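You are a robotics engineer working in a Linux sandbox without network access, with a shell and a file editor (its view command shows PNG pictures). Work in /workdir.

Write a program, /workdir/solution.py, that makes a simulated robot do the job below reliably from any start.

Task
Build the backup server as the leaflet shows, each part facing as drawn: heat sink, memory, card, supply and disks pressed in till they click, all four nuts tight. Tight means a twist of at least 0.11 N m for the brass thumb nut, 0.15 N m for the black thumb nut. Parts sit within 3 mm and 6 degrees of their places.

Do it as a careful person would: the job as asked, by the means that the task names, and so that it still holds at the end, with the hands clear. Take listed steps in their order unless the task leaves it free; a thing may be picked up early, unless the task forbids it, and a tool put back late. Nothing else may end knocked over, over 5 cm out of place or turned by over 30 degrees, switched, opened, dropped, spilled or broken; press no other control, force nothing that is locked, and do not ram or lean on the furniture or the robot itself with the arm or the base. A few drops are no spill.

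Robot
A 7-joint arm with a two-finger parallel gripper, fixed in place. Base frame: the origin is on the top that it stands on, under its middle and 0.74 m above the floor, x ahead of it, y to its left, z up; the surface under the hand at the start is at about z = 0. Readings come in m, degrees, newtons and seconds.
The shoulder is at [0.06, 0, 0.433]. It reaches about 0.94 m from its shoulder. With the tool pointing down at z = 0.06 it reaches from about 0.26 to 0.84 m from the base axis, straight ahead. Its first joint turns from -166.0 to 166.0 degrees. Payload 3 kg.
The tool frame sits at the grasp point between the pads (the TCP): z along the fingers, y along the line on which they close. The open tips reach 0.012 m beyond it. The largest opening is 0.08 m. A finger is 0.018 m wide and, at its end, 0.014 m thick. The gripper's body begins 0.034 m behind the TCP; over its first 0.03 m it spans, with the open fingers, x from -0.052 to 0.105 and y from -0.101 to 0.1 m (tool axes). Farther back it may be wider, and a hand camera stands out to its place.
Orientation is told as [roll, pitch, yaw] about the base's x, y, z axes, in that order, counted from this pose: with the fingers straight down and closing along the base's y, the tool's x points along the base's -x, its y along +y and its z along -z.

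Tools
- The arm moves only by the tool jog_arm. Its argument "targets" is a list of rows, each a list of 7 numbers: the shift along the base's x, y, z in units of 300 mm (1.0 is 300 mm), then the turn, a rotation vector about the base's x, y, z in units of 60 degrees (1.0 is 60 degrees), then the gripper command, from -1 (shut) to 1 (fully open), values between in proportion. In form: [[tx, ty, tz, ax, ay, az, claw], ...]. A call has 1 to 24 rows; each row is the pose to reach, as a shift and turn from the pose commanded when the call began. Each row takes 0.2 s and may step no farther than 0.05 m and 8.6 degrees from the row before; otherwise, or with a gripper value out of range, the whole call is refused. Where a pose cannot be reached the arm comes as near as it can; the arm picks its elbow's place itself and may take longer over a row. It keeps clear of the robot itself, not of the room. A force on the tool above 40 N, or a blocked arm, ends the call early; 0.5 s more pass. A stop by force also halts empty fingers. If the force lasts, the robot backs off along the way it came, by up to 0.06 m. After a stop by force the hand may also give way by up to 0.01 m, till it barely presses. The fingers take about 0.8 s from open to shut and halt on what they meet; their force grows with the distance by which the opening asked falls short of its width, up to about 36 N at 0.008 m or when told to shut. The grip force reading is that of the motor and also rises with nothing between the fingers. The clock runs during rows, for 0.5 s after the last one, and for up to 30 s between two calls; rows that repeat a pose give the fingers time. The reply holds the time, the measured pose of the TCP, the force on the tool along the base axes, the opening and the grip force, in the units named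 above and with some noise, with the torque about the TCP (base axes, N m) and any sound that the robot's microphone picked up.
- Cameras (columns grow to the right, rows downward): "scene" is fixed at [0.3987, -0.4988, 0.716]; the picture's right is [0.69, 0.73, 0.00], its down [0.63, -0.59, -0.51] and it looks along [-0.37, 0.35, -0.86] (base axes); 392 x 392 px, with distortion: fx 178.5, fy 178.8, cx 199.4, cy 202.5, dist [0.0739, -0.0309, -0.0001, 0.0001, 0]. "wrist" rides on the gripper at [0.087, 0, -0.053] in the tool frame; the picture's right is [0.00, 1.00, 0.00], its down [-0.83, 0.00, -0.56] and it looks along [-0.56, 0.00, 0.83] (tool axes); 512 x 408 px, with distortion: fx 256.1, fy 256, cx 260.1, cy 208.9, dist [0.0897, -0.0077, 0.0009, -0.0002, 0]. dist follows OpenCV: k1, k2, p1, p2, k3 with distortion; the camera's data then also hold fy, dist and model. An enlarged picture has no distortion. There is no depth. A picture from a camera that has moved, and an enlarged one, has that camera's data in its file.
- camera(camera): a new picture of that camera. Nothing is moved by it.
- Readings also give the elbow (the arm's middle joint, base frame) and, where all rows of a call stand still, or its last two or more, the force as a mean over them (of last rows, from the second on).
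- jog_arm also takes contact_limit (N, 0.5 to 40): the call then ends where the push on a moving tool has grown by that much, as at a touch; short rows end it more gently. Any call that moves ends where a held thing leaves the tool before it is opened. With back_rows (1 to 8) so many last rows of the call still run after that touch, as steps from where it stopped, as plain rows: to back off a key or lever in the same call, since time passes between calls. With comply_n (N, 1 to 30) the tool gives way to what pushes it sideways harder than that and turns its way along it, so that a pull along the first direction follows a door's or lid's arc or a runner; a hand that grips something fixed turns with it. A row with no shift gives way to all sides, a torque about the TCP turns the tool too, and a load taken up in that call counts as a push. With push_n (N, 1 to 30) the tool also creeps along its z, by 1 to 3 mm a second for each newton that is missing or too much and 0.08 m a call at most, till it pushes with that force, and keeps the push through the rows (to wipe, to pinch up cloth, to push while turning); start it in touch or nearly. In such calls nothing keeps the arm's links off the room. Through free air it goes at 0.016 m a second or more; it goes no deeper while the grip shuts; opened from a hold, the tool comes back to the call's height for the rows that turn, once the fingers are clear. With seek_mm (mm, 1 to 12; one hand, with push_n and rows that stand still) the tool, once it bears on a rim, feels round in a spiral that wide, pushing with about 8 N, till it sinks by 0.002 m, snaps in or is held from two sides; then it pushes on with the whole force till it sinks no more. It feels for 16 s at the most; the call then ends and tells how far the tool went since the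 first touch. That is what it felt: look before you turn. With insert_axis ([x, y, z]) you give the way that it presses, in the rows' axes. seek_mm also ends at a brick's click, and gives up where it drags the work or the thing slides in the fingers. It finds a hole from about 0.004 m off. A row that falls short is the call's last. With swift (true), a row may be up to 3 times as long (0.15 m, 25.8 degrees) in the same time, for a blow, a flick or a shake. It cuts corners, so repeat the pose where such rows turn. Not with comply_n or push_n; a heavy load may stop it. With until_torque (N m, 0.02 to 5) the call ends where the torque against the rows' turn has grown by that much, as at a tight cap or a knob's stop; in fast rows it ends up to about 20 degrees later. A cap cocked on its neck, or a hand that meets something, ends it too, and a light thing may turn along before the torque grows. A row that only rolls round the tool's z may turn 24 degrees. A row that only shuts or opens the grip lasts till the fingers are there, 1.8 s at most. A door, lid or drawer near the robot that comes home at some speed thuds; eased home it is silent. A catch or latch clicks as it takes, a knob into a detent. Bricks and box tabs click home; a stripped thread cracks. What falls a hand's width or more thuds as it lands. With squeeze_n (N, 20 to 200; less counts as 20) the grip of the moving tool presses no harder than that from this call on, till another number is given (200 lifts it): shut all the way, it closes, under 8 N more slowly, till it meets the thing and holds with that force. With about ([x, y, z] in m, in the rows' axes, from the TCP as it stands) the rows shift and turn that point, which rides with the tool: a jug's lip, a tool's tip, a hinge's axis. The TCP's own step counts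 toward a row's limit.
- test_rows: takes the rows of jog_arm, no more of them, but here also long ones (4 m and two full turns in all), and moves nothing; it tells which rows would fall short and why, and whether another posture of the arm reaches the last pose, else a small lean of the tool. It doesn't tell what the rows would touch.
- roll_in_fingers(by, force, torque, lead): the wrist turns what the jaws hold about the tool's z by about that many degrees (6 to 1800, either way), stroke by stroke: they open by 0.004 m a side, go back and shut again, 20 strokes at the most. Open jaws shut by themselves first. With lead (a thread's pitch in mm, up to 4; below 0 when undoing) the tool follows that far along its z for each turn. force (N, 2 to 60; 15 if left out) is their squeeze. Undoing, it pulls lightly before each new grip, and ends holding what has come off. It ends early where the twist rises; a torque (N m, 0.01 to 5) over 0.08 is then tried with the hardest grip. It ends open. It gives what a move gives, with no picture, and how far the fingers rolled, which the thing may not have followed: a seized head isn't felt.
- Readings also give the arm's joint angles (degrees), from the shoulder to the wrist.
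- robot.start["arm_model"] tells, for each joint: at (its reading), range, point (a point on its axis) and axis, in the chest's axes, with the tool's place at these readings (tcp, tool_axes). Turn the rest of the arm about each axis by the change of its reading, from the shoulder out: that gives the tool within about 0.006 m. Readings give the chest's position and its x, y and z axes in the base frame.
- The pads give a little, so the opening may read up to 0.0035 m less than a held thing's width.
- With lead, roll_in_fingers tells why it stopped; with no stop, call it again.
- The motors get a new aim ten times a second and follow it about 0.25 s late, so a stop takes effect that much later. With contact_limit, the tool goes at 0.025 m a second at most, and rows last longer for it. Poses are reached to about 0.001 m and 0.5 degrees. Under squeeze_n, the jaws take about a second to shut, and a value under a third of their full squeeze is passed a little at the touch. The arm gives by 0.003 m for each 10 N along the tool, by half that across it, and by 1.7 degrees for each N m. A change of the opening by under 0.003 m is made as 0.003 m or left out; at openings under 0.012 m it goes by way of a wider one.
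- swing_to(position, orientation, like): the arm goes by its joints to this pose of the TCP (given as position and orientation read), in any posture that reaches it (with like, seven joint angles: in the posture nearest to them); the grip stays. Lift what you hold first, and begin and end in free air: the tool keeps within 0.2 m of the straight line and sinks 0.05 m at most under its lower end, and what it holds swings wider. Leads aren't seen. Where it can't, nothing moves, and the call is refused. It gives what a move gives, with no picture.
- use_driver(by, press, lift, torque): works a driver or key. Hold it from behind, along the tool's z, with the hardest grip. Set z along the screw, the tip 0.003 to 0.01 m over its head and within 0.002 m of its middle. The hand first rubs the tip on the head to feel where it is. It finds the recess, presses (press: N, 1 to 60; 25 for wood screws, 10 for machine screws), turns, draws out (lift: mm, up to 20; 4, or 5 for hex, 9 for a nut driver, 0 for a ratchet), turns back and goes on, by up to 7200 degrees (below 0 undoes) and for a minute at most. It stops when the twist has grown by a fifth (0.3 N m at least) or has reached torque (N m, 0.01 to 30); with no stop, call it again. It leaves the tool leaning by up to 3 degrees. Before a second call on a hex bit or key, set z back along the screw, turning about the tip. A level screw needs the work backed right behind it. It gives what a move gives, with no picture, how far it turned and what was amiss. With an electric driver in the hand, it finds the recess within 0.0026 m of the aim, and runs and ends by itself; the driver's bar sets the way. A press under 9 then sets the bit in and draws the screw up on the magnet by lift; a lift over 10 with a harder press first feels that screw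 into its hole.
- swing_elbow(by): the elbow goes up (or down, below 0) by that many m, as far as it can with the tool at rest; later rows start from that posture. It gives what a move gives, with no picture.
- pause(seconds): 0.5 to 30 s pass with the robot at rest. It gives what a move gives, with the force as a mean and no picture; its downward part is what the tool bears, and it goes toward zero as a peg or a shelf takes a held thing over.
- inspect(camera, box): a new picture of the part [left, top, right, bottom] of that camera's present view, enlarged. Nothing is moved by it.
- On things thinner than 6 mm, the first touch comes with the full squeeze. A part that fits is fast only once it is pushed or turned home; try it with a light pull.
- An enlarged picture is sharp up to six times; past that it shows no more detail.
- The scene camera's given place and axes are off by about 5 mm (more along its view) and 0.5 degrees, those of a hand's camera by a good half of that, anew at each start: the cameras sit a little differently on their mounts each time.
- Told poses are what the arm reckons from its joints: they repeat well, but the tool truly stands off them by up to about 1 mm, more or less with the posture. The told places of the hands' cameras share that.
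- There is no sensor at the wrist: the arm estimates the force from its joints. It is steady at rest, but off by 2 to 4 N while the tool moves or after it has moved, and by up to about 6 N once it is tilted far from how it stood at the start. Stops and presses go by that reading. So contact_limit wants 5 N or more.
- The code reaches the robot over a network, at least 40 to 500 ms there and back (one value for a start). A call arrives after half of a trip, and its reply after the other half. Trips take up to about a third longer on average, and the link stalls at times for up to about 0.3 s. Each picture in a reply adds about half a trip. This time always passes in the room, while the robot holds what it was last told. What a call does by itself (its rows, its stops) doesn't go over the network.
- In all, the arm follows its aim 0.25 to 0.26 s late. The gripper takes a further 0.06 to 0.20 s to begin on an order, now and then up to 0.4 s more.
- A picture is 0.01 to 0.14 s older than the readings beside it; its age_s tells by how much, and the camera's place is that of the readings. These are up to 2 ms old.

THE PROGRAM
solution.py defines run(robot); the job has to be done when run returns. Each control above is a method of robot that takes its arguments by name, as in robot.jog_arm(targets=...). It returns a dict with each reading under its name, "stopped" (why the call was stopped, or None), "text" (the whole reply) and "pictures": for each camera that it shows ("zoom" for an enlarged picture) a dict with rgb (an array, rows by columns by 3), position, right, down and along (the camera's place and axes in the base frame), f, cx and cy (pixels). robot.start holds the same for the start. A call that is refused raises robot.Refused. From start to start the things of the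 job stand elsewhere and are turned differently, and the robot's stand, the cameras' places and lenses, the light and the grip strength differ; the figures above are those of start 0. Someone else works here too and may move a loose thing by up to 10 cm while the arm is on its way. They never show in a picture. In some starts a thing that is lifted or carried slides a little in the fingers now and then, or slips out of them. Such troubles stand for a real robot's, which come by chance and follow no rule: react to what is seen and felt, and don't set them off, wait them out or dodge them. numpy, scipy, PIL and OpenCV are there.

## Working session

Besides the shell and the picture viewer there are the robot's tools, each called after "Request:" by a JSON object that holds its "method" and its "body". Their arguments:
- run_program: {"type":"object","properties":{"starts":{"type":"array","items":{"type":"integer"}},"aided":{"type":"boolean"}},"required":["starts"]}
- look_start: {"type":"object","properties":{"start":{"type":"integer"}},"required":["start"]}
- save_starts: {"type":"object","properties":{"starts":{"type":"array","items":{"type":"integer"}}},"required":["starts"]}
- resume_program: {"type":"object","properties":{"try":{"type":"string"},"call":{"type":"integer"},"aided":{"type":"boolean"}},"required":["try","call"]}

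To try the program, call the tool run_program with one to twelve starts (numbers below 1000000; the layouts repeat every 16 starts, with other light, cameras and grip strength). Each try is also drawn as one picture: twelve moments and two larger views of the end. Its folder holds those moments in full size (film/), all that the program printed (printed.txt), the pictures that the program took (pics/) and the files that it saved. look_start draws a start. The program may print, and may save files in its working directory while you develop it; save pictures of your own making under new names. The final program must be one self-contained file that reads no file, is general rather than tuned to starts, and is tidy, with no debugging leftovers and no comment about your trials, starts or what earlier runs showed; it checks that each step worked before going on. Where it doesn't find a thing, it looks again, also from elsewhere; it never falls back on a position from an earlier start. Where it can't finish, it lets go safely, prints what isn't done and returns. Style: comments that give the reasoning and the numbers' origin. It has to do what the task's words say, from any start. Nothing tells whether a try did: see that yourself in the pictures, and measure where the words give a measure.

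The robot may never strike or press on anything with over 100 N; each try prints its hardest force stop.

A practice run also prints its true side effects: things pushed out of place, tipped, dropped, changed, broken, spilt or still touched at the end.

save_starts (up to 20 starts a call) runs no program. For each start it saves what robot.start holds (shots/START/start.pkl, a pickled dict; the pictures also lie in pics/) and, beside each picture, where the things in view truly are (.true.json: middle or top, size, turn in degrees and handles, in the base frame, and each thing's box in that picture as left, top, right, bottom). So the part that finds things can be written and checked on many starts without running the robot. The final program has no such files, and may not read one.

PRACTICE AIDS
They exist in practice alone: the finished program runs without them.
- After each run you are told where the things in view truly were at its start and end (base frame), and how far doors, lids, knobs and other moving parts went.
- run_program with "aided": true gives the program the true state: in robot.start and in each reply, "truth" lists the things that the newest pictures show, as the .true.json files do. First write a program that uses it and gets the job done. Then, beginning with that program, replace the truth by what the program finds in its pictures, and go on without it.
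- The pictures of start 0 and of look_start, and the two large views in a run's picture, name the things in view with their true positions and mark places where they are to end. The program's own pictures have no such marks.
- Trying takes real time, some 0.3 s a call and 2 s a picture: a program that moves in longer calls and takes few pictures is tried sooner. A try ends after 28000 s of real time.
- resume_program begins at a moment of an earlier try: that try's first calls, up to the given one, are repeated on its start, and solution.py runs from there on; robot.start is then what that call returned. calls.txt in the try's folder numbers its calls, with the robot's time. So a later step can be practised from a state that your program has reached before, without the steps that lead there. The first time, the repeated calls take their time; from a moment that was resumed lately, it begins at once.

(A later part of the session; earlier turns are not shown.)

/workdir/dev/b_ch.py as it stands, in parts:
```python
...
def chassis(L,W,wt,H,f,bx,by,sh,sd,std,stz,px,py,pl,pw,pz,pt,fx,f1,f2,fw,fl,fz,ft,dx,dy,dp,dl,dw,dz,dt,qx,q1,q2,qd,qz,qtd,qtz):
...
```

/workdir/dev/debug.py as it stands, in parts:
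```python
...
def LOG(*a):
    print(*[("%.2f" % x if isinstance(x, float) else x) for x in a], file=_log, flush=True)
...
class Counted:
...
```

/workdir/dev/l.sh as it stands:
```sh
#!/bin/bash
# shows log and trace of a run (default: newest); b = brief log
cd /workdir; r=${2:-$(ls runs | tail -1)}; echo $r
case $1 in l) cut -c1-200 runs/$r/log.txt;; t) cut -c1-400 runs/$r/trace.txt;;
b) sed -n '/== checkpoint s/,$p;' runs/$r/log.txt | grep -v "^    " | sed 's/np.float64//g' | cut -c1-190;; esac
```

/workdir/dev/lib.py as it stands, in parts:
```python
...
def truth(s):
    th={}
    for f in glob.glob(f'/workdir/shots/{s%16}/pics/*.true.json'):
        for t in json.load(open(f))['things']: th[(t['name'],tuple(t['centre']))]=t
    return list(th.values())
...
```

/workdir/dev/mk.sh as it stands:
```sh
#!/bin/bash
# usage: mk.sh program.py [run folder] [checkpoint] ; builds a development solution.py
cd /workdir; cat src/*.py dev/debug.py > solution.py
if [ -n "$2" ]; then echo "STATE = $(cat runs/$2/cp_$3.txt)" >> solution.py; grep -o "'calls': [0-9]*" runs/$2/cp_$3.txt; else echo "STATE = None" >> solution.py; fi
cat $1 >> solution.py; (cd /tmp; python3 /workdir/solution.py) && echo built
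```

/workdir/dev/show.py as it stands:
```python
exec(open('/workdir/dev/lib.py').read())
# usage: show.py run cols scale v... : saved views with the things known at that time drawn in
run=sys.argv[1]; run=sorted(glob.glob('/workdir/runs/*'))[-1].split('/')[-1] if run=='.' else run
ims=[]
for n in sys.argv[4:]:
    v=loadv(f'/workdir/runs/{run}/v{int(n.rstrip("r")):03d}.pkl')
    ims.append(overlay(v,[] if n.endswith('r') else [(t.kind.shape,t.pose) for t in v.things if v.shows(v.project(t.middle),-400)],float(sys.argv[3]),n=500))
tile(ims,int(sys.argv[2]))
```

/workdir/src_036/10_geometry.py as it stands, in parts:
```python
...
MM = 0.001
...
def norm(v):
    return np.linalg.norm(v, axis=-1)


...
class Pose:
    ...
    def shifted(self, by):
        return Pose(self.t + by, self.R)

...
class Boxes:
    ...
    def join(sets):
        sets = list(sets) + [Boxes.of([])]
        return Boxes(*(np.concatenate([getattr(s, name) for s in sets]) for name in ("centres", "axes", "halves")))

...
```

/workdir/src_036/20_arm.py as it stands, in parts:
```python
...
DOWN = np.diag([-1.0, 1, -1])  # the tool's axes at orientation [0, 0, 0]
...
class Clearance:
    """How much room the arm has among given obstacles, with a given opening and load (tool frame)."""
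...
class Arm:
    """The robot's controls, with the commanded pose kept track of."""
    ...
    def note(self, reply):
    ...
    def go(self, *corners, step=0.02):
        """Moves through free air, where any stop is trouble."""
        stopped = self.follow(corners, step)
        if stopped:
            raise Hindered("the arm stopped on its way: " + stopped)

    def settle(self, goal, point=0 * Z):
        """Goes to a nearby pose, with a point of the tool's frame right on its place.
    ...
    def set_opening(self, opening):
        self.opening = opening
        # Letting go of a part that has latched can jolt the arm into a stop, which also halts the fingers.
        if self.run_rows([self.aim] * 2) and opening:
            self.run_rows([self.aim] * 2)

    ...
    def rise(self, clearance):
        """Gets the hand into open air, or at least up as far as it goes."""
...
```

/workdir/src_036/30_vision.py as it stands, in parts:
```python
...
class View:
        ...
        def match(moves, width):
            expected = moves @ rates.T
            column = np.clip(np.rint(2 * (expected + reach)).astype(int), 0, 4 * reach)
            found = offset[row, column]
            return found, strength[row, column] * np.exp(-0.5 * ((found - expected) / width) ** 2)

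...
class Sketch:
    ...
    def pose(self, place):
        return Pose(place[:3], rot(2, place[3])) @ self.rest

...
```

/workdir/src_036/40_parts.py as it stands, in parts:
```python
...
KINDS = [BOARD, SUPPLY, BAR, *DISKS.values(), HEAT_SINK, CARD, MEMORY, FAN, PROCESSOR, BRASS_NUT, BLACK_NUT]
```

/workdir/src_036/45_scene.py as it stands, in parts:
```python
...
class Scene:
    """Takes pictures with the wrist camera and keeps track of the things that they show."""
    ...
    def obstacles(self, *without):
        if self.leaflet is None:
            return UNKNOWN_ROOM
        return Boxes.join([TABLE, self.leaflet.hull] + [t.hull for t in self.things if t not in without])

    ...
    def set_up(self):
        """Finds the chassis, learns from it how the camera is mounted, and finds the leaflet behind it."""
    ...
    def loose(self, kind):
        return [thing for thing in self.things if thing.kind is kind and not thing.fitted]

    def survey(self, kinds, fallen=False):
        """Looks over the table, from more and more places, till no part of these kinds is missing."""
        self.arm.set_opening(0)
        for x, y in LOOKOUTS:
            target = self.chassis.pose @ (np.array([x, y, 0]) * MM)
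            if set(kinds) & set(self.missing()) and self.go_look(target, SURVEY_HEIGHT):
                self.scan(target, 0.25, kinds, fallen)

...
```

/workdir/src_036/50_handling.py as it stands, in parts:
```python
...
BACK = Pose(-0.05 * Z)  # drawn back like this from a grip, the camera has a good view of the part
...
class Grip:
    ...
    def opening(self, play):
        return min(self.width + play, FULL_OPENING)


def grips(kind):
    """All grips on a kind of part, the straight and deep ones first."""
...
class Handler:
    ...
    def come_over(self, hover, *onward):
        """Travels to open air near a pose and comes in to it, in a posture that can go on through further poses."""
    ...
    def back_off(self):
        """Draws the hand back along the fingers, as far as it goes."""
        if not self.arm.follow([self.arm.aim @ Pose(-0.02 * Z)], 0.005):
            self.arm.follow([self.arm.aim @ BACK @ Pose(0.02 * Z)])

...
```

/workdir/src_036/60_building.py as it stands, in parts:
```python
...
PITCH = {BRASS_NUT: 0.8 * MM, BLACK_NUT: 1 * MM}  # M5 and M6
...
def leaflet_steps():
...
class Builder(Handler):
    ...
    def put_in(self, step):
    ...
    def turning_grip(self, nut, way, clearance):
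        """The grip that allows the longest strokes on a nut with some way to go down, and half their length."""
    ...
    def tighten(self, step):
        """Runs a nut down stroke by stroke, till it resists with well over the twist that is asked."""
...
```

View /tmp/m.png

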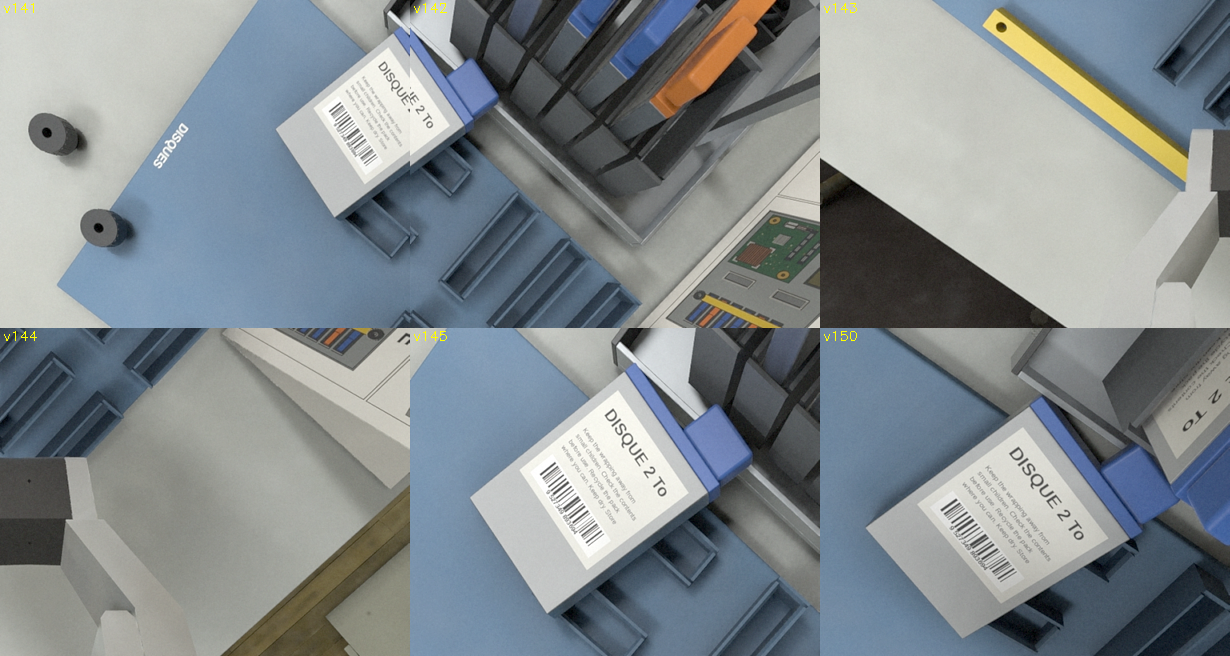

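```bash
cd /workdir; cat > dev/carry.py <<'E'
import re,sys,glob
# carry.py run... : for each carry its duration, top height, and number of swings
for run in sys.argv[1:]:
    out=[];cur=None
    for l in open(f'/workdir/runs/{run}/trace.txt'):
        m=re.match(r'(\d+) (\w+) \d+ (\{.*?\}) t ([\d.]+) \[([^\]]*)\].* w ([\d.]+) ([\d.]+)',l)
        if not m: continue
        t=float(m[4]);z=float(m[5].split()[2]);w=float(m[6]);f=float(m[7])
        held=w>0.003 and f>15 and 'until_torque' not in m[3]
        if held and cur is None: cur=[t,z,0,w,z,t]
        if cur and (held or 'left the tool' in l):
            cur[1]=max(cur[1],z);cur[2]+=m[2]=='swing_to';cur[5]=t
        if cur and not held:
            if cur[1]-cur[4]>8: out.append('%d:%ds/%dmm%s%s'%(cur[3]*1000,cur[5]-cur[0],cur[1],'/S%d'%cur[2] if cur[2] else '',' DROP' if 'left the tool' in l else ''))
            cur=None
    print(run,'  '.join(out))
E
python3 dev/carry.py $(ls runs | grep 036_); grep -c "left the tool" runs/03[346]_*/trace.txt | grep -v ":0"
```

```text
036_start0 21:29s/187mm/S6  16:18s/106mm  17:17s/106mm  32:19s/96mm  45:20s/115mm  67:30s/111mm  67:23s/106mm  13:22s/129mm  44:32s/108mm  14:26s/299mm/S6  14:21s/131mm  69:37s/318mm/S8  70:23s/190mm  69:31s/189mm  29:26s/203mm  29:28s/273mm  29:29s/272mm  15:20s/177mm  21:32s/239mm/S11  21:21s/186mm
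036_start1 21:17s/101mm  21:15s/98mm  16:21s/204mm  16:16s/106mm  16:15s/107mm  32:17s/96mm  45:17s/115mm  67:21s/111mm  67:23s/110mm  13:20s/130mm  44:26s/118mm/S1  14:25s/300mm/S8  14:34s/327mm/S6  69:33s/307mm/S7  70:20s/190mm  70:19s/186mm  30:20s/207mm  30:23s/265mm  29:23s/279mm  15:20s/171mm  21:24s/321mm/S7  21:17s/185mm
036_start13 21:16s/111mm  21:14s/97mm  16:16s/101mm  18:26s/211mm  16:27s/284mm/S9  16:14s/105mm  31:25s/97mm/S2  45:19s/117mm  67:21s/108mm  67:20s/111mm  13:20s/126mm  44:28s/116mm  49:21s/198mm  14:25s/264mm/S8  14:23s/231mm/S6  69:27s/307mm/S8  30:19s/206mm  69:25s/358mm/S7  69:20s/189mm  69:25s/252mm  30:25s/269mm  14:28s/370mm/S9  21:24s/430mm/S8  21:21s/263mm/S6  20:21s/143mm  21:17s/187mm/S1
036_start2 21:29s/100mm  17:14s/106mm
036_start4 21:16s/111mm  16:1s/57mm DROP  16:14s/108mm  16:15s/107mm  32:7s/96mm DROP
036_start7 21:18s/111mm  16:14s/105mm  16:30s/488mm/S11  16:27s/266mm/S9  25:21s/106mm  17:27s/614mm/S8  17:26s/374mm/S8  32:9s/96mm DROP
036_start8 21:16s/101mm  21:28s/206mm/S9  16:23s/99mm  16:18s/100mm  16:28s/189mm/S5  21:16s/98mm  16:29s/583mm/S10  16:19s/106mm  31:17s/96mm  45:17s/112mm  67:28s/113mm  67:32s/105mm  13:26s/120mm  44:25s/112mm  49:52s/260mm/S10  14:19s/130mm  14:31s/257mm/S9  69:28s/304mm/S6  69:24s/186mm  70:3s/176mm DROP  69:39s/415mm/S10  70:27s/307mm/S5  30:25s/278mm  29:29s/273mm  14:29s/287mm/S6  21:18s/194mm  21:26s/233mm/S6
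036_start9 21:21s/111mm  16:18s/104mm  16:29s/289mm/S6  17:36s/256mm/S9  17:19s/105mm  31:34s/225mm/S8  46:162s/198mm/S9  45:34s/302mm/S6  67:30s/120mm  67:30s/106mm  13:30s/121mm  44:33s/117mm/S1  50:42s/343mm/S13  14:26s/131mm/S2  14:42s/338mm/S7  30:52s/341mm/S14  69:30s/185mm  69:35s/254mm/S9  69:26s/189mm  69:48s/352mm/S12  30:25s/286mm/S9 DROP
runs/033_start0/trace.txt:1
runs/033_start7/trace.txt:1
runs/033_start8/trace.txt:1
runs/034_start0/trace.txt:1
runs/034_start13/trace.txt:2
runs/034_start4/trace.txt:1
runs/034_start7/trace.txt:1
runs/034_start8/trace.txt:1
runs/034_start9/trace.txt:2
runs/036_start4/trace.txt:2
runs/036_start7/trace.txt:1
runs/036_start8/trace.txt:1
runs/036_start9/trace.txt:1
```

```bash
cd /workdir; python3 dev/carry.py $(ls runs | grep -E "03[34]_") | grep -oE "^03[0-9]_start[0-9]+|[0-9]+:[0-9]+s/[0-9]+mm(/S[0-9]+)? DROP" | tr '\n' ' '; echo; dev/l.sh b 036_start1 | sed -n '/checkpoint 17 /,$p' | grep -v "  base" | cut -c1-165 | head -60
```

```text
033_start0 16:1s/56mm DROP 033_start1 033_start13 033_start2 033_start4 033_start7 21:1s/61mm DROP 033_start8 16:9s/291mm/S2 DROP 033_start9 034_start0 29:1s/146mm DROP 034_start1 034_start13 49:21s/396mm/S10 DROP 034_start2 034_start4 14:3s/129mm DROP 034_start7 45:2s/65mm DROP 034_start8 21:3s/97mm DROP 034_start9 31:9s/239mm/S2 DROP 31:7s/102mm DROP 
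== checkpoint 17 951 cpu 123.15 t 1545.90 MB 309
choose black thumb nut 5.99 cost 0.00 width 22.50 lean 0 yaw 3 31
  examine v143 black thumb nut [0.84, 0.84, 0.25, 0.83, 0.25, 0.83] [ 174.78 -385.53    8.44] -2 0.00
pick black thumb nut off plan [ 0.17 -0.14  0.35] [-0.   -0.    0.09]
  gripped 21.70 [-0.27 -0.17  0.46]
swing [  12.   71.  -67.  144.   97.   61. -127.] 6
  load v144 0.80 [-0.45  0.05 -0.06] [-0.25  0.26  0.02]
  lowered [-0.32  0.44  6.22] [1.4 0.5 4.3]
  seated v146 0.77 [-0.03  0.28 -0.06] [0.16 0.17 0.15]
turning 4.69 cost 0.00 lean 0 yaw 3 room 60
  nut v148 0.76 [0.2  0.05 5.95]
  nut v150 0.73 [0.18 0.06 0.77]
  nut v152 0.76 [0.2  0.1  0.12]
== checkpoint 18 1055 cpu 128.55 t 1804.80 MB 309
choose black thumb nut 6.00 cost 0.00 width 22.50 lean 0 yaw 2 31
swing [ -97.   10.   75.  162.  147.  -18. -173.] 6
  examine v153 black thumb nut [0.01, 0.0, 0.0, 0.0, 0.01, 0.01] [ 251.31 -428.54    0.01] 1 0.00
  examine v154 black thumb nut [0.01, 0.01, 0.01, 0.01, 0.01, 0.01] [ 246.66 -430.26    8.  ] 1 0.00
  examine v155 black thumb nut [0.0, 0.0, 0.0, 0.0, 0.0, 0.0] [ 245.27 -427.62   -0.  ] 1 0.00
TROUBLE 1081 the black thumb nut is no longer where it was
  examine v160 black thumb nut [0.81, 0.81, 0.44, 0.79, 0.44, 0.79] [ 311.43 -387.89    8.14] 2 0.00
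  v160 black thumb nut 0.79 [ 311. -388.   17.] 2 0 True
  examine v161 black thumb nut [0.35, 0.39, 0.22, 0.27, 0.22, 0.27] [ 312.75 -388.01   22.17] 71 163.00
  v161 black thumb nut 0.39 [ 316. -388.   12.] 71 165 True
  examine v162 black thumb nut [0.28, 0.26, 0.21, 0.21, 0.21, 0.23] [ 299.58 -387.76   19.01] 178 90.00
  v162 black thumb nut 0.23 [ 308. -388.   28.] -179 104 True
  examine v163 black thumb nut [0.21, 0.2, 0.2, 0.19, 0.21, 0.18] [ 307.38 -397.92   11.04] -129 90.00
  v163 black thumb nut 0.21 [ 310. -390.   21.] 53 89 True
  examine v164 black thumb nut [0.8, 0.8, 0.4, 0.77, 0.38, 0.79] [ 311.13 -387.54    8.08] 1 0.00
  v164 black thumb nut 0.79 [ 311. -388.   17.] 1 0 True
choose black thumb nut 5.99 cost 0.00 width 22.50 lean 0 yaw -88 36
  examine v165 black thumb nut [0.75, 0.75, 0.25, 0.73, 0.25, 0.74] [ 311.02 -387.8     8.5 ] 1 0.00
pick black thumb nut off plan [-0.1  -0.26  0.42] [-0.02  0.01 -0.33]
TROUBLE 1108 the fingers met something beside the black thumb nut
choose black thumb nut 5.96 cost 0.00 width 22.50 lean 0 yaw -118 36
  examine v166 black thumb nut [0.81, 0.81, 0.3, 0.81, 0.3, 0.81] [ 310.6  -387.9     8.42] 1 0.00
pick black thumb nut off plan [-0.43 -0.1  -0.08] [ 0.01 -0.01 -0.32]
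TROUBLE 1119 the fingers met something beside the black thumb nut
choose black thumb nut 5.96 cost 0.00 width 22.50 lean 0 yaw -148 38
  examine v167 black thumb nut [0.85, 0.85, 0.31, 0.84, 0.31, 0.84] [ 310.66 -387.81    8.47] 0 0.00
pick black thumb nut off plan [0.07 0.09 0.05] [ 0.02  0.   -0.25]
  gripped 21.70 [0.34 0.51 0.23]
  load v168 0.76 [0.07 0.5  0.22] [ 0.09 -0.38  0.08]
  lowered [0.21 0.28 5.82] [ 0.8 -1.1 -3.2]
  seated v170 0.73 [ 0.28  0.02 -0.49] [ 0.01  0.06 -0.02]
turning 4.72 cost 0.00 lean 0 yaw -132 room 42.00
  nut v172 0.74 [0.11 0.09 5.71]
  nut v174 0.79 [0.08 0.07 1.88]
  nut v176 0.78 [ 0.01  0.09 -0.36]
== checkpoint 19 1229 cpu 146.67 t 2151.80 MB 309
  review mainboard v177 0.75 [ 0.06  0.41 -0.42]
  review brass thumb nut v178 0.72 [0.54 0.45 0.61]
  review brass thumb nut v179 0.67 [-0.17  0.44  0.86]
  review heat sink v180 0.86 [0.15 0.98 0.14]
  review memory module v181 0.78 [0.16 0.45 0.15]
  review memory module v182 0.85 [ 0.16  0.33 -0.19]
  review card v183 0.77 [ 0.25 -0.53 -0.31]
  review power supply v184 0.84 [-0.46 -0.22 -0.59]
  review fan v185 0.87 [ 0.37 -0.62  0.55]
  review fan v186 0.87 [ 0.02 -0.53  0.24]
```

```bash
cd /workdir; dev/l.sh b 036_start13 | sed -n '/checkpoint 17 /,$p' | grep -vE "  base|review" | cut -c1-165 | head -50; dev/l.sh b 036_start13 | sed -n '2,22p' | cut -c1-165; for s in 0 1 8 13; do grep review runs/036_start$s/log.txt | awk '{printf "%s ", $0; print ""}' | sed -E 's/  review //; s/ v[0-9]+//' | tr -d '\n' | cut -c1-900; echo; done
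```

```text
== checkpoint 17 1342 cpu 245.58 t 2016.20 MB 289
swing [-61.  11.  52. 157. 151. -19.  15.] 6
  examine v204 black thumb nut [0.73, 0.72, 0.54, 0.43, 0.54, 0.49] [  45.72 -351.75   -6.81] -2 0.70
  v204 black thumb nut 0.72 [  46. -352.    2.] -2 1 False
  examine v205 black thumb nut [0.68, 0.68, 0.66, 0.54, 0.66, 0.53] [  45.13 -351.96   18.12] -40 180.00
  v205 black thumb nut 0.66 [  45. -352.    9.] 163 180 True
  examine v206 black thumb nut [0.69, 0.68, 0.66, 0.53, 0.66, 0.53] [  45.12 -351.96   18.11] 157 180.00
  v206 black thumb nut 0.66 [  45. -352.    9.] 169 180 True
  examine v207 black thumb nut [0.53, 0.43, 0.54, 0.45, 0.55, 0.44] [  48.37 -351.52    0.04] 1 0.00
  v207 black thumb nut 0.55 [  48. -352.    9.] 1 0 True
  examine v208 black thumb nut [0.24, 0.25, 0.26, 0.21, 0.25, 0.22] [  58.35 -345.59   10.97] -151 90.00
  v208 black thumb nut 0.26 [  57. -349.   27.] 119 90 True
  examine v209 black thumb nut [0.27, 0.25, 0.24, 0.23, 0.25, 0.22] [  57.99 -344.68   11.  ] 34 90.00
  v209 black thumb nut 0.25 [  52. -349.   12.] -147 84 True
  examine v210 black thumb nut [0.57, 0.58, 0.55, 0.52, 0.55, 0.52] [  45.18 -352.5    18.08] 162 180.00
  v210 black thumb nut 0.55 [  45. -353.    9.] -73 180 True
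choose black thumb nut 3.41 cost 1.80 width 24.00 lean 0 yaw -88 3530
  examine v211 black thumb nut [0.6, 0.59, 0.56, 0.26, 0.56, 0.25] [  45.15 -352.36   18.23] -73 180.00
pick black thumb nut off plan [-0.03  0.14  0.14] [  0.    -0.   -37.86]
choose black thumb nut 3.42 cost 1.80 width 24.00 lean 0 yaw -88 3534
  examine v212 black thumb nut [0.61, 0.61, 0.59, 0.29, 0.59, 0.27] [  45.15 -352.13   18.29] -111 180.00
pick black thumb nut off plan [0.   0.24 0.06] [-0.    0.   37.61]
choose black thumb nut 3.44 cost 1.80 width 24.00 lean 0 yaw -73 3529
  examine v213 black thumb nut [0.58, 0.58, 0.57, 0.25, 0.58, 0.25] [  44.96 -352.19   18.3 ] -73 180.00
pick black thumb nut off plan [-0.19 -0.06  0.01] [ 0.01  0.   16.73]
choose black thumb nut 3.45 cost 1.80 width 24.00 lean 0 yaw -73 3531
  examine v214 black thumb nut [0.61, 0.61, 0.56, 0.27, 0.55, 0.27] [  45.12 -352.48   18.14] -56 180.00
pick black thumb nut off plan [ 0.16 -0.29 -0.16] [ -0.01  -0.   -13.69]
TROUBLE 1405 the black thumb nut is not seen the same way twice
choose black thumb nut 3.39 cost 1.80 width 24.00 lean 0 yaw -100 3580
  examine v215 black thumb nut [0.59, 0.59, 0.58, 0.24, 0.57, 0.25] [  45.27 -352.41   18.29] -70 180.00
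pick black thumb nut off plan [0.15 0.08 0.15] [0.01 0.   2.58]
  gripped 21.30 [0.23 0.31 0.41]
swing [-85.  23.   1. 157.  38.  -1. -24.] 0
  load v216 0.65 [-0.22 -0.64  2.41] [-0.14  0.35 -0.11]
  lowered [-0.5   0.16 -0.05] [ 0.4  0.1 -1.1]
choose black thumb nut 2.02 cost 2.91 width 24.00 lean -42 yaw -90 18358
  examine v217 black thumb nut [0.57, 0.57, 0.45, 0.45] [261.41 372.26  29.91] -69 179.60
pick black thumb nut off plan [  9.88 -17.03   3.56] [  -0.62    0.38 -162.58]
choose black thumb nut 2.70 cost 2.91 width 24.00 lean -42 yaw -75 17878
  examine v218 black thumb nut [0.57, 0.57, 0.46, 0.46] [261.5  371.96  29.74] 127 179.50
pick black thumb nut off plan [-11.7   15.73  -0.18] [ -0.1    0.14 177.87]
choose black thumb nut 2.59 cost 2.91 width 24.00 lean -42 yaw -90 18200
  examine v219 black thumb nut [0.57, 0.57, 0.43, 0.43] [261.31 372.21  30.17] -56 179.40
pick black thumb nut off plan [ 11.64 -15.74   0.42] [  -0.07    0.1  -177.53]
choose black thumb nut 2.73 cost 2.91 width 24.00 lean -42 yaw -75 17852
  examine v220 black thumb nut [0.57, 0.56, 0.46, 0.46] [261.33 371.97  29.62] 128 179.50
pick black thumb nut off plan [-10.59  16.48  -0.53] [  0.1   -0.16 169.32]
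TROUBLE 1472 the black thumb nut is not seen the same way twice
choose black thumb nut 4.47 cost 1.00 width 22.50 lean -12 yaw -177 1932
== checkpoint s 161 cpu 38.09 t 132.30 MB 256
choose mainboard 5.66 cost 0.20 width 22.00 lean 0 yaw -177 11
  examine v091 mainboard [0.1, 0.07, 0.05, 0.05, 0.05, 0.06, 0.08, 0.08, 0.06, 0.05, 0.06, 0.07] [318.75 399.07   8.02] 88 0.00
  examine v092 mainboard [0.09, 0.1, 0.06, 0.08, 0.09, 0.09, 0.12, 0.11, 0.1, 0.1, 0.14, 0.11] [319.46 403.86   0.01] 87 0.00
  examine v093 mainboard [0.09, 0.06, 0.07, 0.06, 0.06, 0.07, 0.11, 0.09, 0.09, 0.09, 0.1, 0.09] [318.01 394.37  -0.01] 87 0.00
TROUBLE 178 the mainboard is no longer where it was
  examine v098 mainboard [0.75, 0.76, 0.43, 0.74, 0.41, 0.74, 0.25, 0.24, 0.21, 0.25, 0.2, 0.24] [261.37 371.9    8.14] -93 0.00
  v098 mainboard 0.74 [261. 372.  20.] -93 0 True
  examine v099 mainboard [0.72, 0.72, 0.44, 0.7, 0.44, 0.7, 0.28, 0.28, 0.23, 0.27, 0.23, 0.27] [261.64 372.28   8.23] -93 0.00
  v099 mainboard 0.70 [262. 372.  20.] -93 0 True
choose mainboard 5.63 cost 0.20 width 22.00 lean 0 yaw -177 11
  examine v100 mainboard [0.64, 0.64, 0.3, 0.64, 0.3, 0.64, 0.21, 0.23, 0.16, 0.22, 0.16, 0.22] [261.49 371.86   8.33] -93 0.00
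pick mainboard off plan [-0.17 -0.42  0.1 ] [-0.    0.02  0.08]
  gripped 21.70 [-0.29  0.19 -0.03]
  load v101 0.73 [-0.18 -0.01 -0.14] [ 0.01 -0.03  0.04]
  base v102 0.76 0.76 [0.25 0.08 0.06] [-0.08  0.    0.02]
  lowered [ 0.58 -0.35  1.18] [-0.2  2.   0.1]
  seated v103 0.66 [0.38 0.71 0.2 ] [ 0.07  0.14 -0.16]
== checkpoint 0 221 cpu 58.73 t 219.50 MB 289
choose brass thumb nut 3.28 cost 1.80 width 22.10 lean 0 yaw -70 3357
  examine v104 brass thumb nut [0.65, 0.65, 0.65, 0.23, 0.65, 0.24] [ 51.57 316.51   8.84] -160 90.00
mainboard 0.82 [-1.33  0.84  0.36] brass thumb nut 0.74 [-1.42  0.66  0.72] brass thumb nut 0.71 [-1.94  0.93  0.87] heat sink 0.85 [-1.46  1.05  0.42] memory module 0.84 [-1.37  1.02 -0.03] memory module 0.84 [-0.95  0.81  0.07] card 0.81 [-1.31  1.08 -0.03] power supply 0.84 [-0.66  0.44  0.83] fan 0.91 [-0.5   0.47  1.51] fan 0.93 [-0.24  0.29  0.95] blue disk 0.62 [-0.79  2.17  0.31] orange disk 0.60 [0.48 2.27 0.45] blue disk 0.72 [-1.27  0.67  0.31] blue disk 0.75 [ 0.38 -0.2  -0.08] orange disk 0.82 [-3.16  2.66  0.46] blue disk 0.67 [1.63 1.   0.41] clamp bar 0.97 [-0.02 -0.12  0.72] black thumb nut 0.77 [0.59 0.09 1.04] black thumb nut 0.83 [ 0.21  0.21 -0.15] 

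mainboard 0.75 [ 0.06  0.41 -0.42] brass thumb nut 0.72 [0.54 0.45 0.61] brass thumb nut 0.67 [-0.17  0.44  0.86] heat sink 0.86 [0.15 0.98 0.14] memory module 0.78 [0.16 0.45 0.15] memory module 0.85 [ 0.16  0.33 -0.19] card 0.77 [ 0.25 -0.53 -0.31] power supply 0.84 [-0.46 -0.22 -0.59] fan 0.87 [ 0.37 -0.62  0.55] fan 0.87 [ 0.02 -0.53  0.24] blue disk 0.63 [-0.02  1.34  0.28] orange disk 0.58 [0.95 2.29 0.07] blue disk 0.74 [-0.54  1.16  0.9 ] blue disk 0.66 [2.21 1.62 0.17] orange disk 0.74 [-0.21  1.22  0.28] blue disk 0.68 [0.37 0.66 0.77] clamp bar 0.93 [-0.03  0.5   1.47] black thumb nut 0.82 [0.46 0.18 0.1 ] black thumb nut 0.77 [0.48 0.32 0.09] 

mainboard 0.44 [-0.89  0.82 -0.52] brass thumb nut 0.74 [-1.55  0.65  0.2 ] brass thumb nut 0.67 [-0.5   0.88  0.  ] heat sink 0.81 [-1.12  0.53 -0.83] memory module 0.80 [-1.06  0.82  0.16] memory module 0.86 [-1.2   1.37 -0.38] card 0.80 [-0.88  0.16 -1.21] power supply 0.84 [-0.81  1.68  0.75] fan 0.89 [ 0.18 -0.76 -0.36] fan 0.83 [ 0.09 -0.62  0.15] blue disk 0.58 [ 1.13  0.85 -0.22] orange disk 0.56 [1.52 0.95 0.27] blue disk 0.69 [0.65 1.27 0.78] blue disk 0.63 [1.42 0.13 0.27] orange disk 0.63 [2.14 0.47 0.27] blue disk 0.60 [ 1.01 -0.82 -0.98] clamp bar 0.93 [-0.2  -0.19  0.92] black thumb nut 0.79 [-0.29 -0.09 -0.44] black thumb nut 0.71 [0.08 0.01 0.23] 

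mainboard 0.54 [-0.33 -0.28 -0.83] brass thumb nut 0.73 [ 0.04 -0.73  0.24] brass thumb nut 0.64 [-0.28  0.78  0.66] heat sink 0.81 [-0.23  0.11 -0.76] memory module 0.81 [-0.25 -0.34 -0.64] memory module 0.85 [-0.55 -0.35 -0.41] card 0.63 [-0.08 -0.66 -2.04] power supply 0.85 [-0.96 -0.83 -0.36] fan 0.90 [-0.65  0.14 -0.13] fan 0.87 [-0.76 -0.29 -0.47] blue disk 0.62 [-1.84  2.77 -0.09] orange disk 0.56 [-0.08  2.11 -0.83] blue disk 0.69 [-1.68  0.29  0.34] blue disk 0.69 [ 0.94  2.11 -0.21] orange disk 0.74 [-0.28  1.47 -0.23] blue disk 0.68 [-0.58  1.11 -0.55] clamp bar 0.95 [-0.04  0.6   1.25] black thumb nut 0.82 [-0.87  0.02  0.56] black thumb nut 0.73 [-0.59  0.52  0.05] 
```

View /workdir/runs/036_start13/film.png

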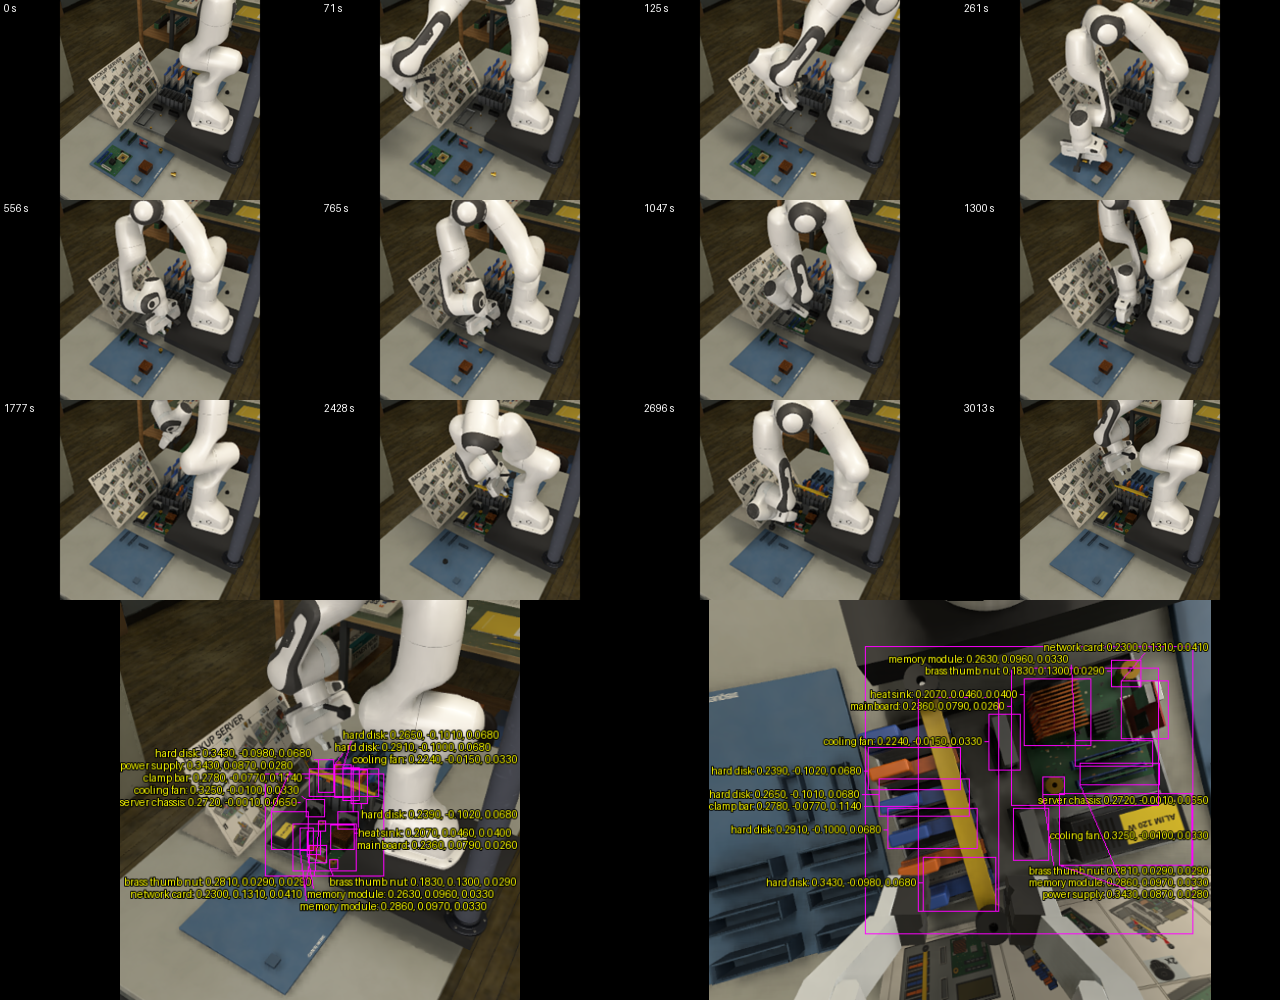

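```bash
cd /workdir; python3 dev/show.py 036_start13 3 0.8 204r 205r 210r 211r 216 217; dev/l.sh b 036_start13 | sed -n '/checkpoint 17 /,$p' | grep -vE "  base|review" | cut -c1-165 | sed -n 50,75p; grep -E "black" runs/036_start13/log.txt | head -12 | cut -c1-160; python3 - <<'E'
exec(open('/workdir/dev/lib.py').read())
for s in range(16):
    print(s,[(t['centre'],{k:v for k,v in t.items() if k not in('name','centre','box','handles','size')}) for t in truth(s) if t['name']=='black thumb nut'])
E
```

```text
choose black thumb nut 4.47 cost 1.00 width 22.50 lean -12 yaw -177 1932
swing [ 96.  43. -48. 142. 102.  70.  16.] 0
  examine v221 black thumb nut [0.81, 0.81, 0.3, 0.81, 0.3, 0.81] [ 202.18 -382.24    8.34] 3 0.00
pick black thumb nut off plan [-0.04 -0.53  0.21] [-0.01  0.01  0.71]
  gripped 21.50 [-0.43 -0.52 -1.11]
swing [ -1.  46. -50. 143.  63.  28.  72.] 6
  load v222 0.69 [ 0.6  -0.61  0.07] [ 0.17 -0.2   0.1 ]
  lowered [ 0.24 -0.    6.22] [-0.7  0.4  0.6]
  seated v224 0.63 [ 0.03  0.12 -0.14] [ 0.03 -0.06  0.06]
turning 3.70 cost 1.47 lean 40 yaw -42 room 52
swing [-64.  10.  50. 162. 154. -26.   8.] 6
  nut v226 0.68 [0.2  0.42 5.35]
  nut v228 0.67 [0.28 0.49 0.37]
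  nut v230 0.68 [ 0.39  0.3  -1.02]
== checkpoint 18 1606 cpu 470.77 t 2591.60 MB 289
choose black thumb nut 2.58 cost 2.84 width 24.00 lean -38 yaw -90 18003
  examine v231 black thumb nut [0.54, 0.53, 0.45, 0.44] [261.42 371.57  26.5 ] -63 180.00
  examine v232 black thumb nut [0.65, 0.66, 0.64, 0.64] [261.33 372.09  26.39] -63 180.00
choose black thumb nut 1.70 cost 2.84 width 24.00 lean -38 yaw -90 18120
swing [ -79.  -30.  152.  147. -164.   27.   18.] 0
  examine v233 black thumb nut [0.54, 0.54, 0.45, 0.45] [261.65 372.18  26.55] 45 180.00
pick black thumb nut off plan [0. 0. 0.] [0. 0. 0.]
  gripped 20.50 [-0.38 -0.13  0.01]
  load v234 0.53 [-0.04  0.25 -1.2 ] [-0.49  0.51 -0.06]
  lowered [ 0.57  0.2  -0.94] [-0.9  3.1  1.3]
choose black thumb nut 3.02 cost 2.05 width 22.50 lean -48 yaw -103 3679
  examine v020 black thumb nut [0.76, 0.77, 0.41, 0.75, 0.43, 0.75] [ 202.22 -381.69    8.13] 2 0.00
  v020 black thumb nut 0.75 [ 202. -382.   17.] 2 0 True
  examine v021 black thumb nut [0.73, 0.73, 0.55, 0.47, 0.54, 0.48] [  45.62 -351.83   -6.76] 0 0.60
  v021 black thumb nut 0.73 [  46. -352.    2.] 0 1 False
  examine v022 black thumb nut [0.65, 0.55, 0.53, 0.48, 0.54, 0.44] [  48.3  -351.58   -0.01] 0 0.00
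  v022 black thumb nut 0.54 [  48. -352.    9.] 0 0 True
  examine v029 black thumb nut [0.33, 0.33, 0.28, 0.25, 0.29, 0.24] [ 250.96 -261.27   -0.04] -2 0.00
  v029 black thumb nut 0.29 [ 249. -261.    8.] -1 4 True
  examine v030 black thumb nut [0.27, 0.27, 0.21, 0.21, 0.23, 0.21] [ 219.98 -261.16   -0.05] 1 0.00
  v030 black thumb nut 0.23 [ 219. -261.   10.] 1 2 True
  examine v031 black thumb nut [0.28, 0.29, 0.23, 0.2, 0.23, 0.2] [ 212.09 -261.17   -0.03] -3 0.00
  v031 black thumb nut 0.23 [ 211. -261.    8.] -1 3 True
0 [([0.243, -0.359, 0.017], {'yaw': -136.0, 'tilt': 0, 'foot_top_z': [0.008, 0.026]})]
1 [([0.246, -0.429, 0.017], {'yaw': -148.0, 'tilt': 0, 'foot_top_z': [0.008, 0.026]})]
2 []
3 []
4 []
5 []
6 []
7 []
8 []
9 []
10 []
11 []
12 []
13 []
14 []
15 []
```

View /tmp/m.png

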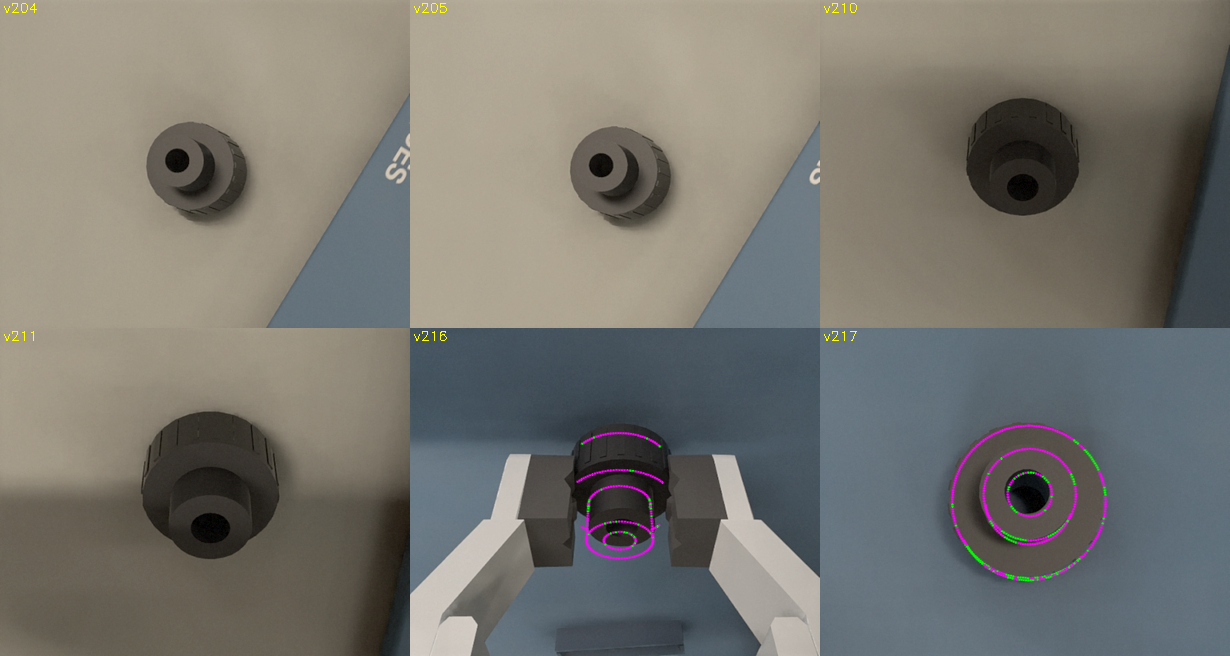

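```bash
cd /workdir
cat > dev/p_tight.py <<'E'
def run(robot):
    robot = Counted(robot)
    scene = Scene(Arm(robot)); b = Builder(scene); arm = scene.arm; steps = leaflet_steps()
    scene.set_up(); scene.survey(KINDS)
    leaned = int(abs(scene.chassis.pose.t[1]) * 1000 + 0.5) < 20
    def yaw(nut, what):
        arm.go(arm.aim.shifted(0.05 * Z))
        r = robot.camera(camera="wrist")
        arm.go(arm.aim.shifted(-0.05 * Z), step=0.008)
        t = [t for t in r["truth"] if t["name"] == nut.kind.name and norm(np.array(t["centre"]) - nut.middle) < 0.02]
        LOG("YAW", what, [(x["yaw"], x["centre"], x.get("foot_top_z")) for x in t])
    for step in (steps[0], steps[2], steps[17], steps[19]):
        if step.kind in PITCH:
            for t in scene.loose(step.kind): t.attempts = 10 * (t.pose.tilt > 30)
            b.put_in(step)
            keep = b.grips[step.kind]
            if leaned:
                b.grips[step.kind] = [g for g in keep if 28 < abs(math.degrees(math.asin(0.9999 * g.tool.R[2, 0]))) < 42]
                room = b.stroke_room; b.stroke_room = lambda *a: min(room(*a), 30)
            b.tighten(step); b.grips[step.kind] = keep
            if leaned: b.stroke_room = room
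            nut = step.thing
            grip, _ = b.turning_grip(nut, 0, Clearance(scene.obstacles(nut), 0.03))
            tool = nut.pose @ grip.tool
            arm.set_opening(grip.opening(8 * MM)); b.come_over(tool @ BACK, tool); arm.settle(tool)
            yaw(nut, "own")
            def roll(by, T, **k):
                try:
                    r = arm.note(robot.roll_in_fingers(by=by, torque=T, lead=math.copysign(PITCH[step.kind] / MM, by), **k)); arm.aim = arm.pose
                    LOG("ROLL", by, T, [l for l in r["text"].split("\n") if not re.match(r"(time_s|position|orientation|ft_force|wrist_torque|width|grasp_force|joint|elbow|chest)", l)])
                except robot.Refused as e: LOG("ROLL refused", e)
                arm.set_opening(grip.opening(8 * MM)); arm.go(tool); yaw(nut, "%d %.2f" % (by, T))
            for T in (0.11, 0.15, 0.2, 0.3): roll(60, T)
            roll(-150, 0.5, force=40)
            for T in (0.05, 0.11, 0.15, 0.2, 0.3): roll(360 if T < 0.12 else 60, T)
            b.back_off(); b.rise()
        else:
            b.put_in(step)
E
dev/mk.sh dev/p_tight.py
```

```text
built
```

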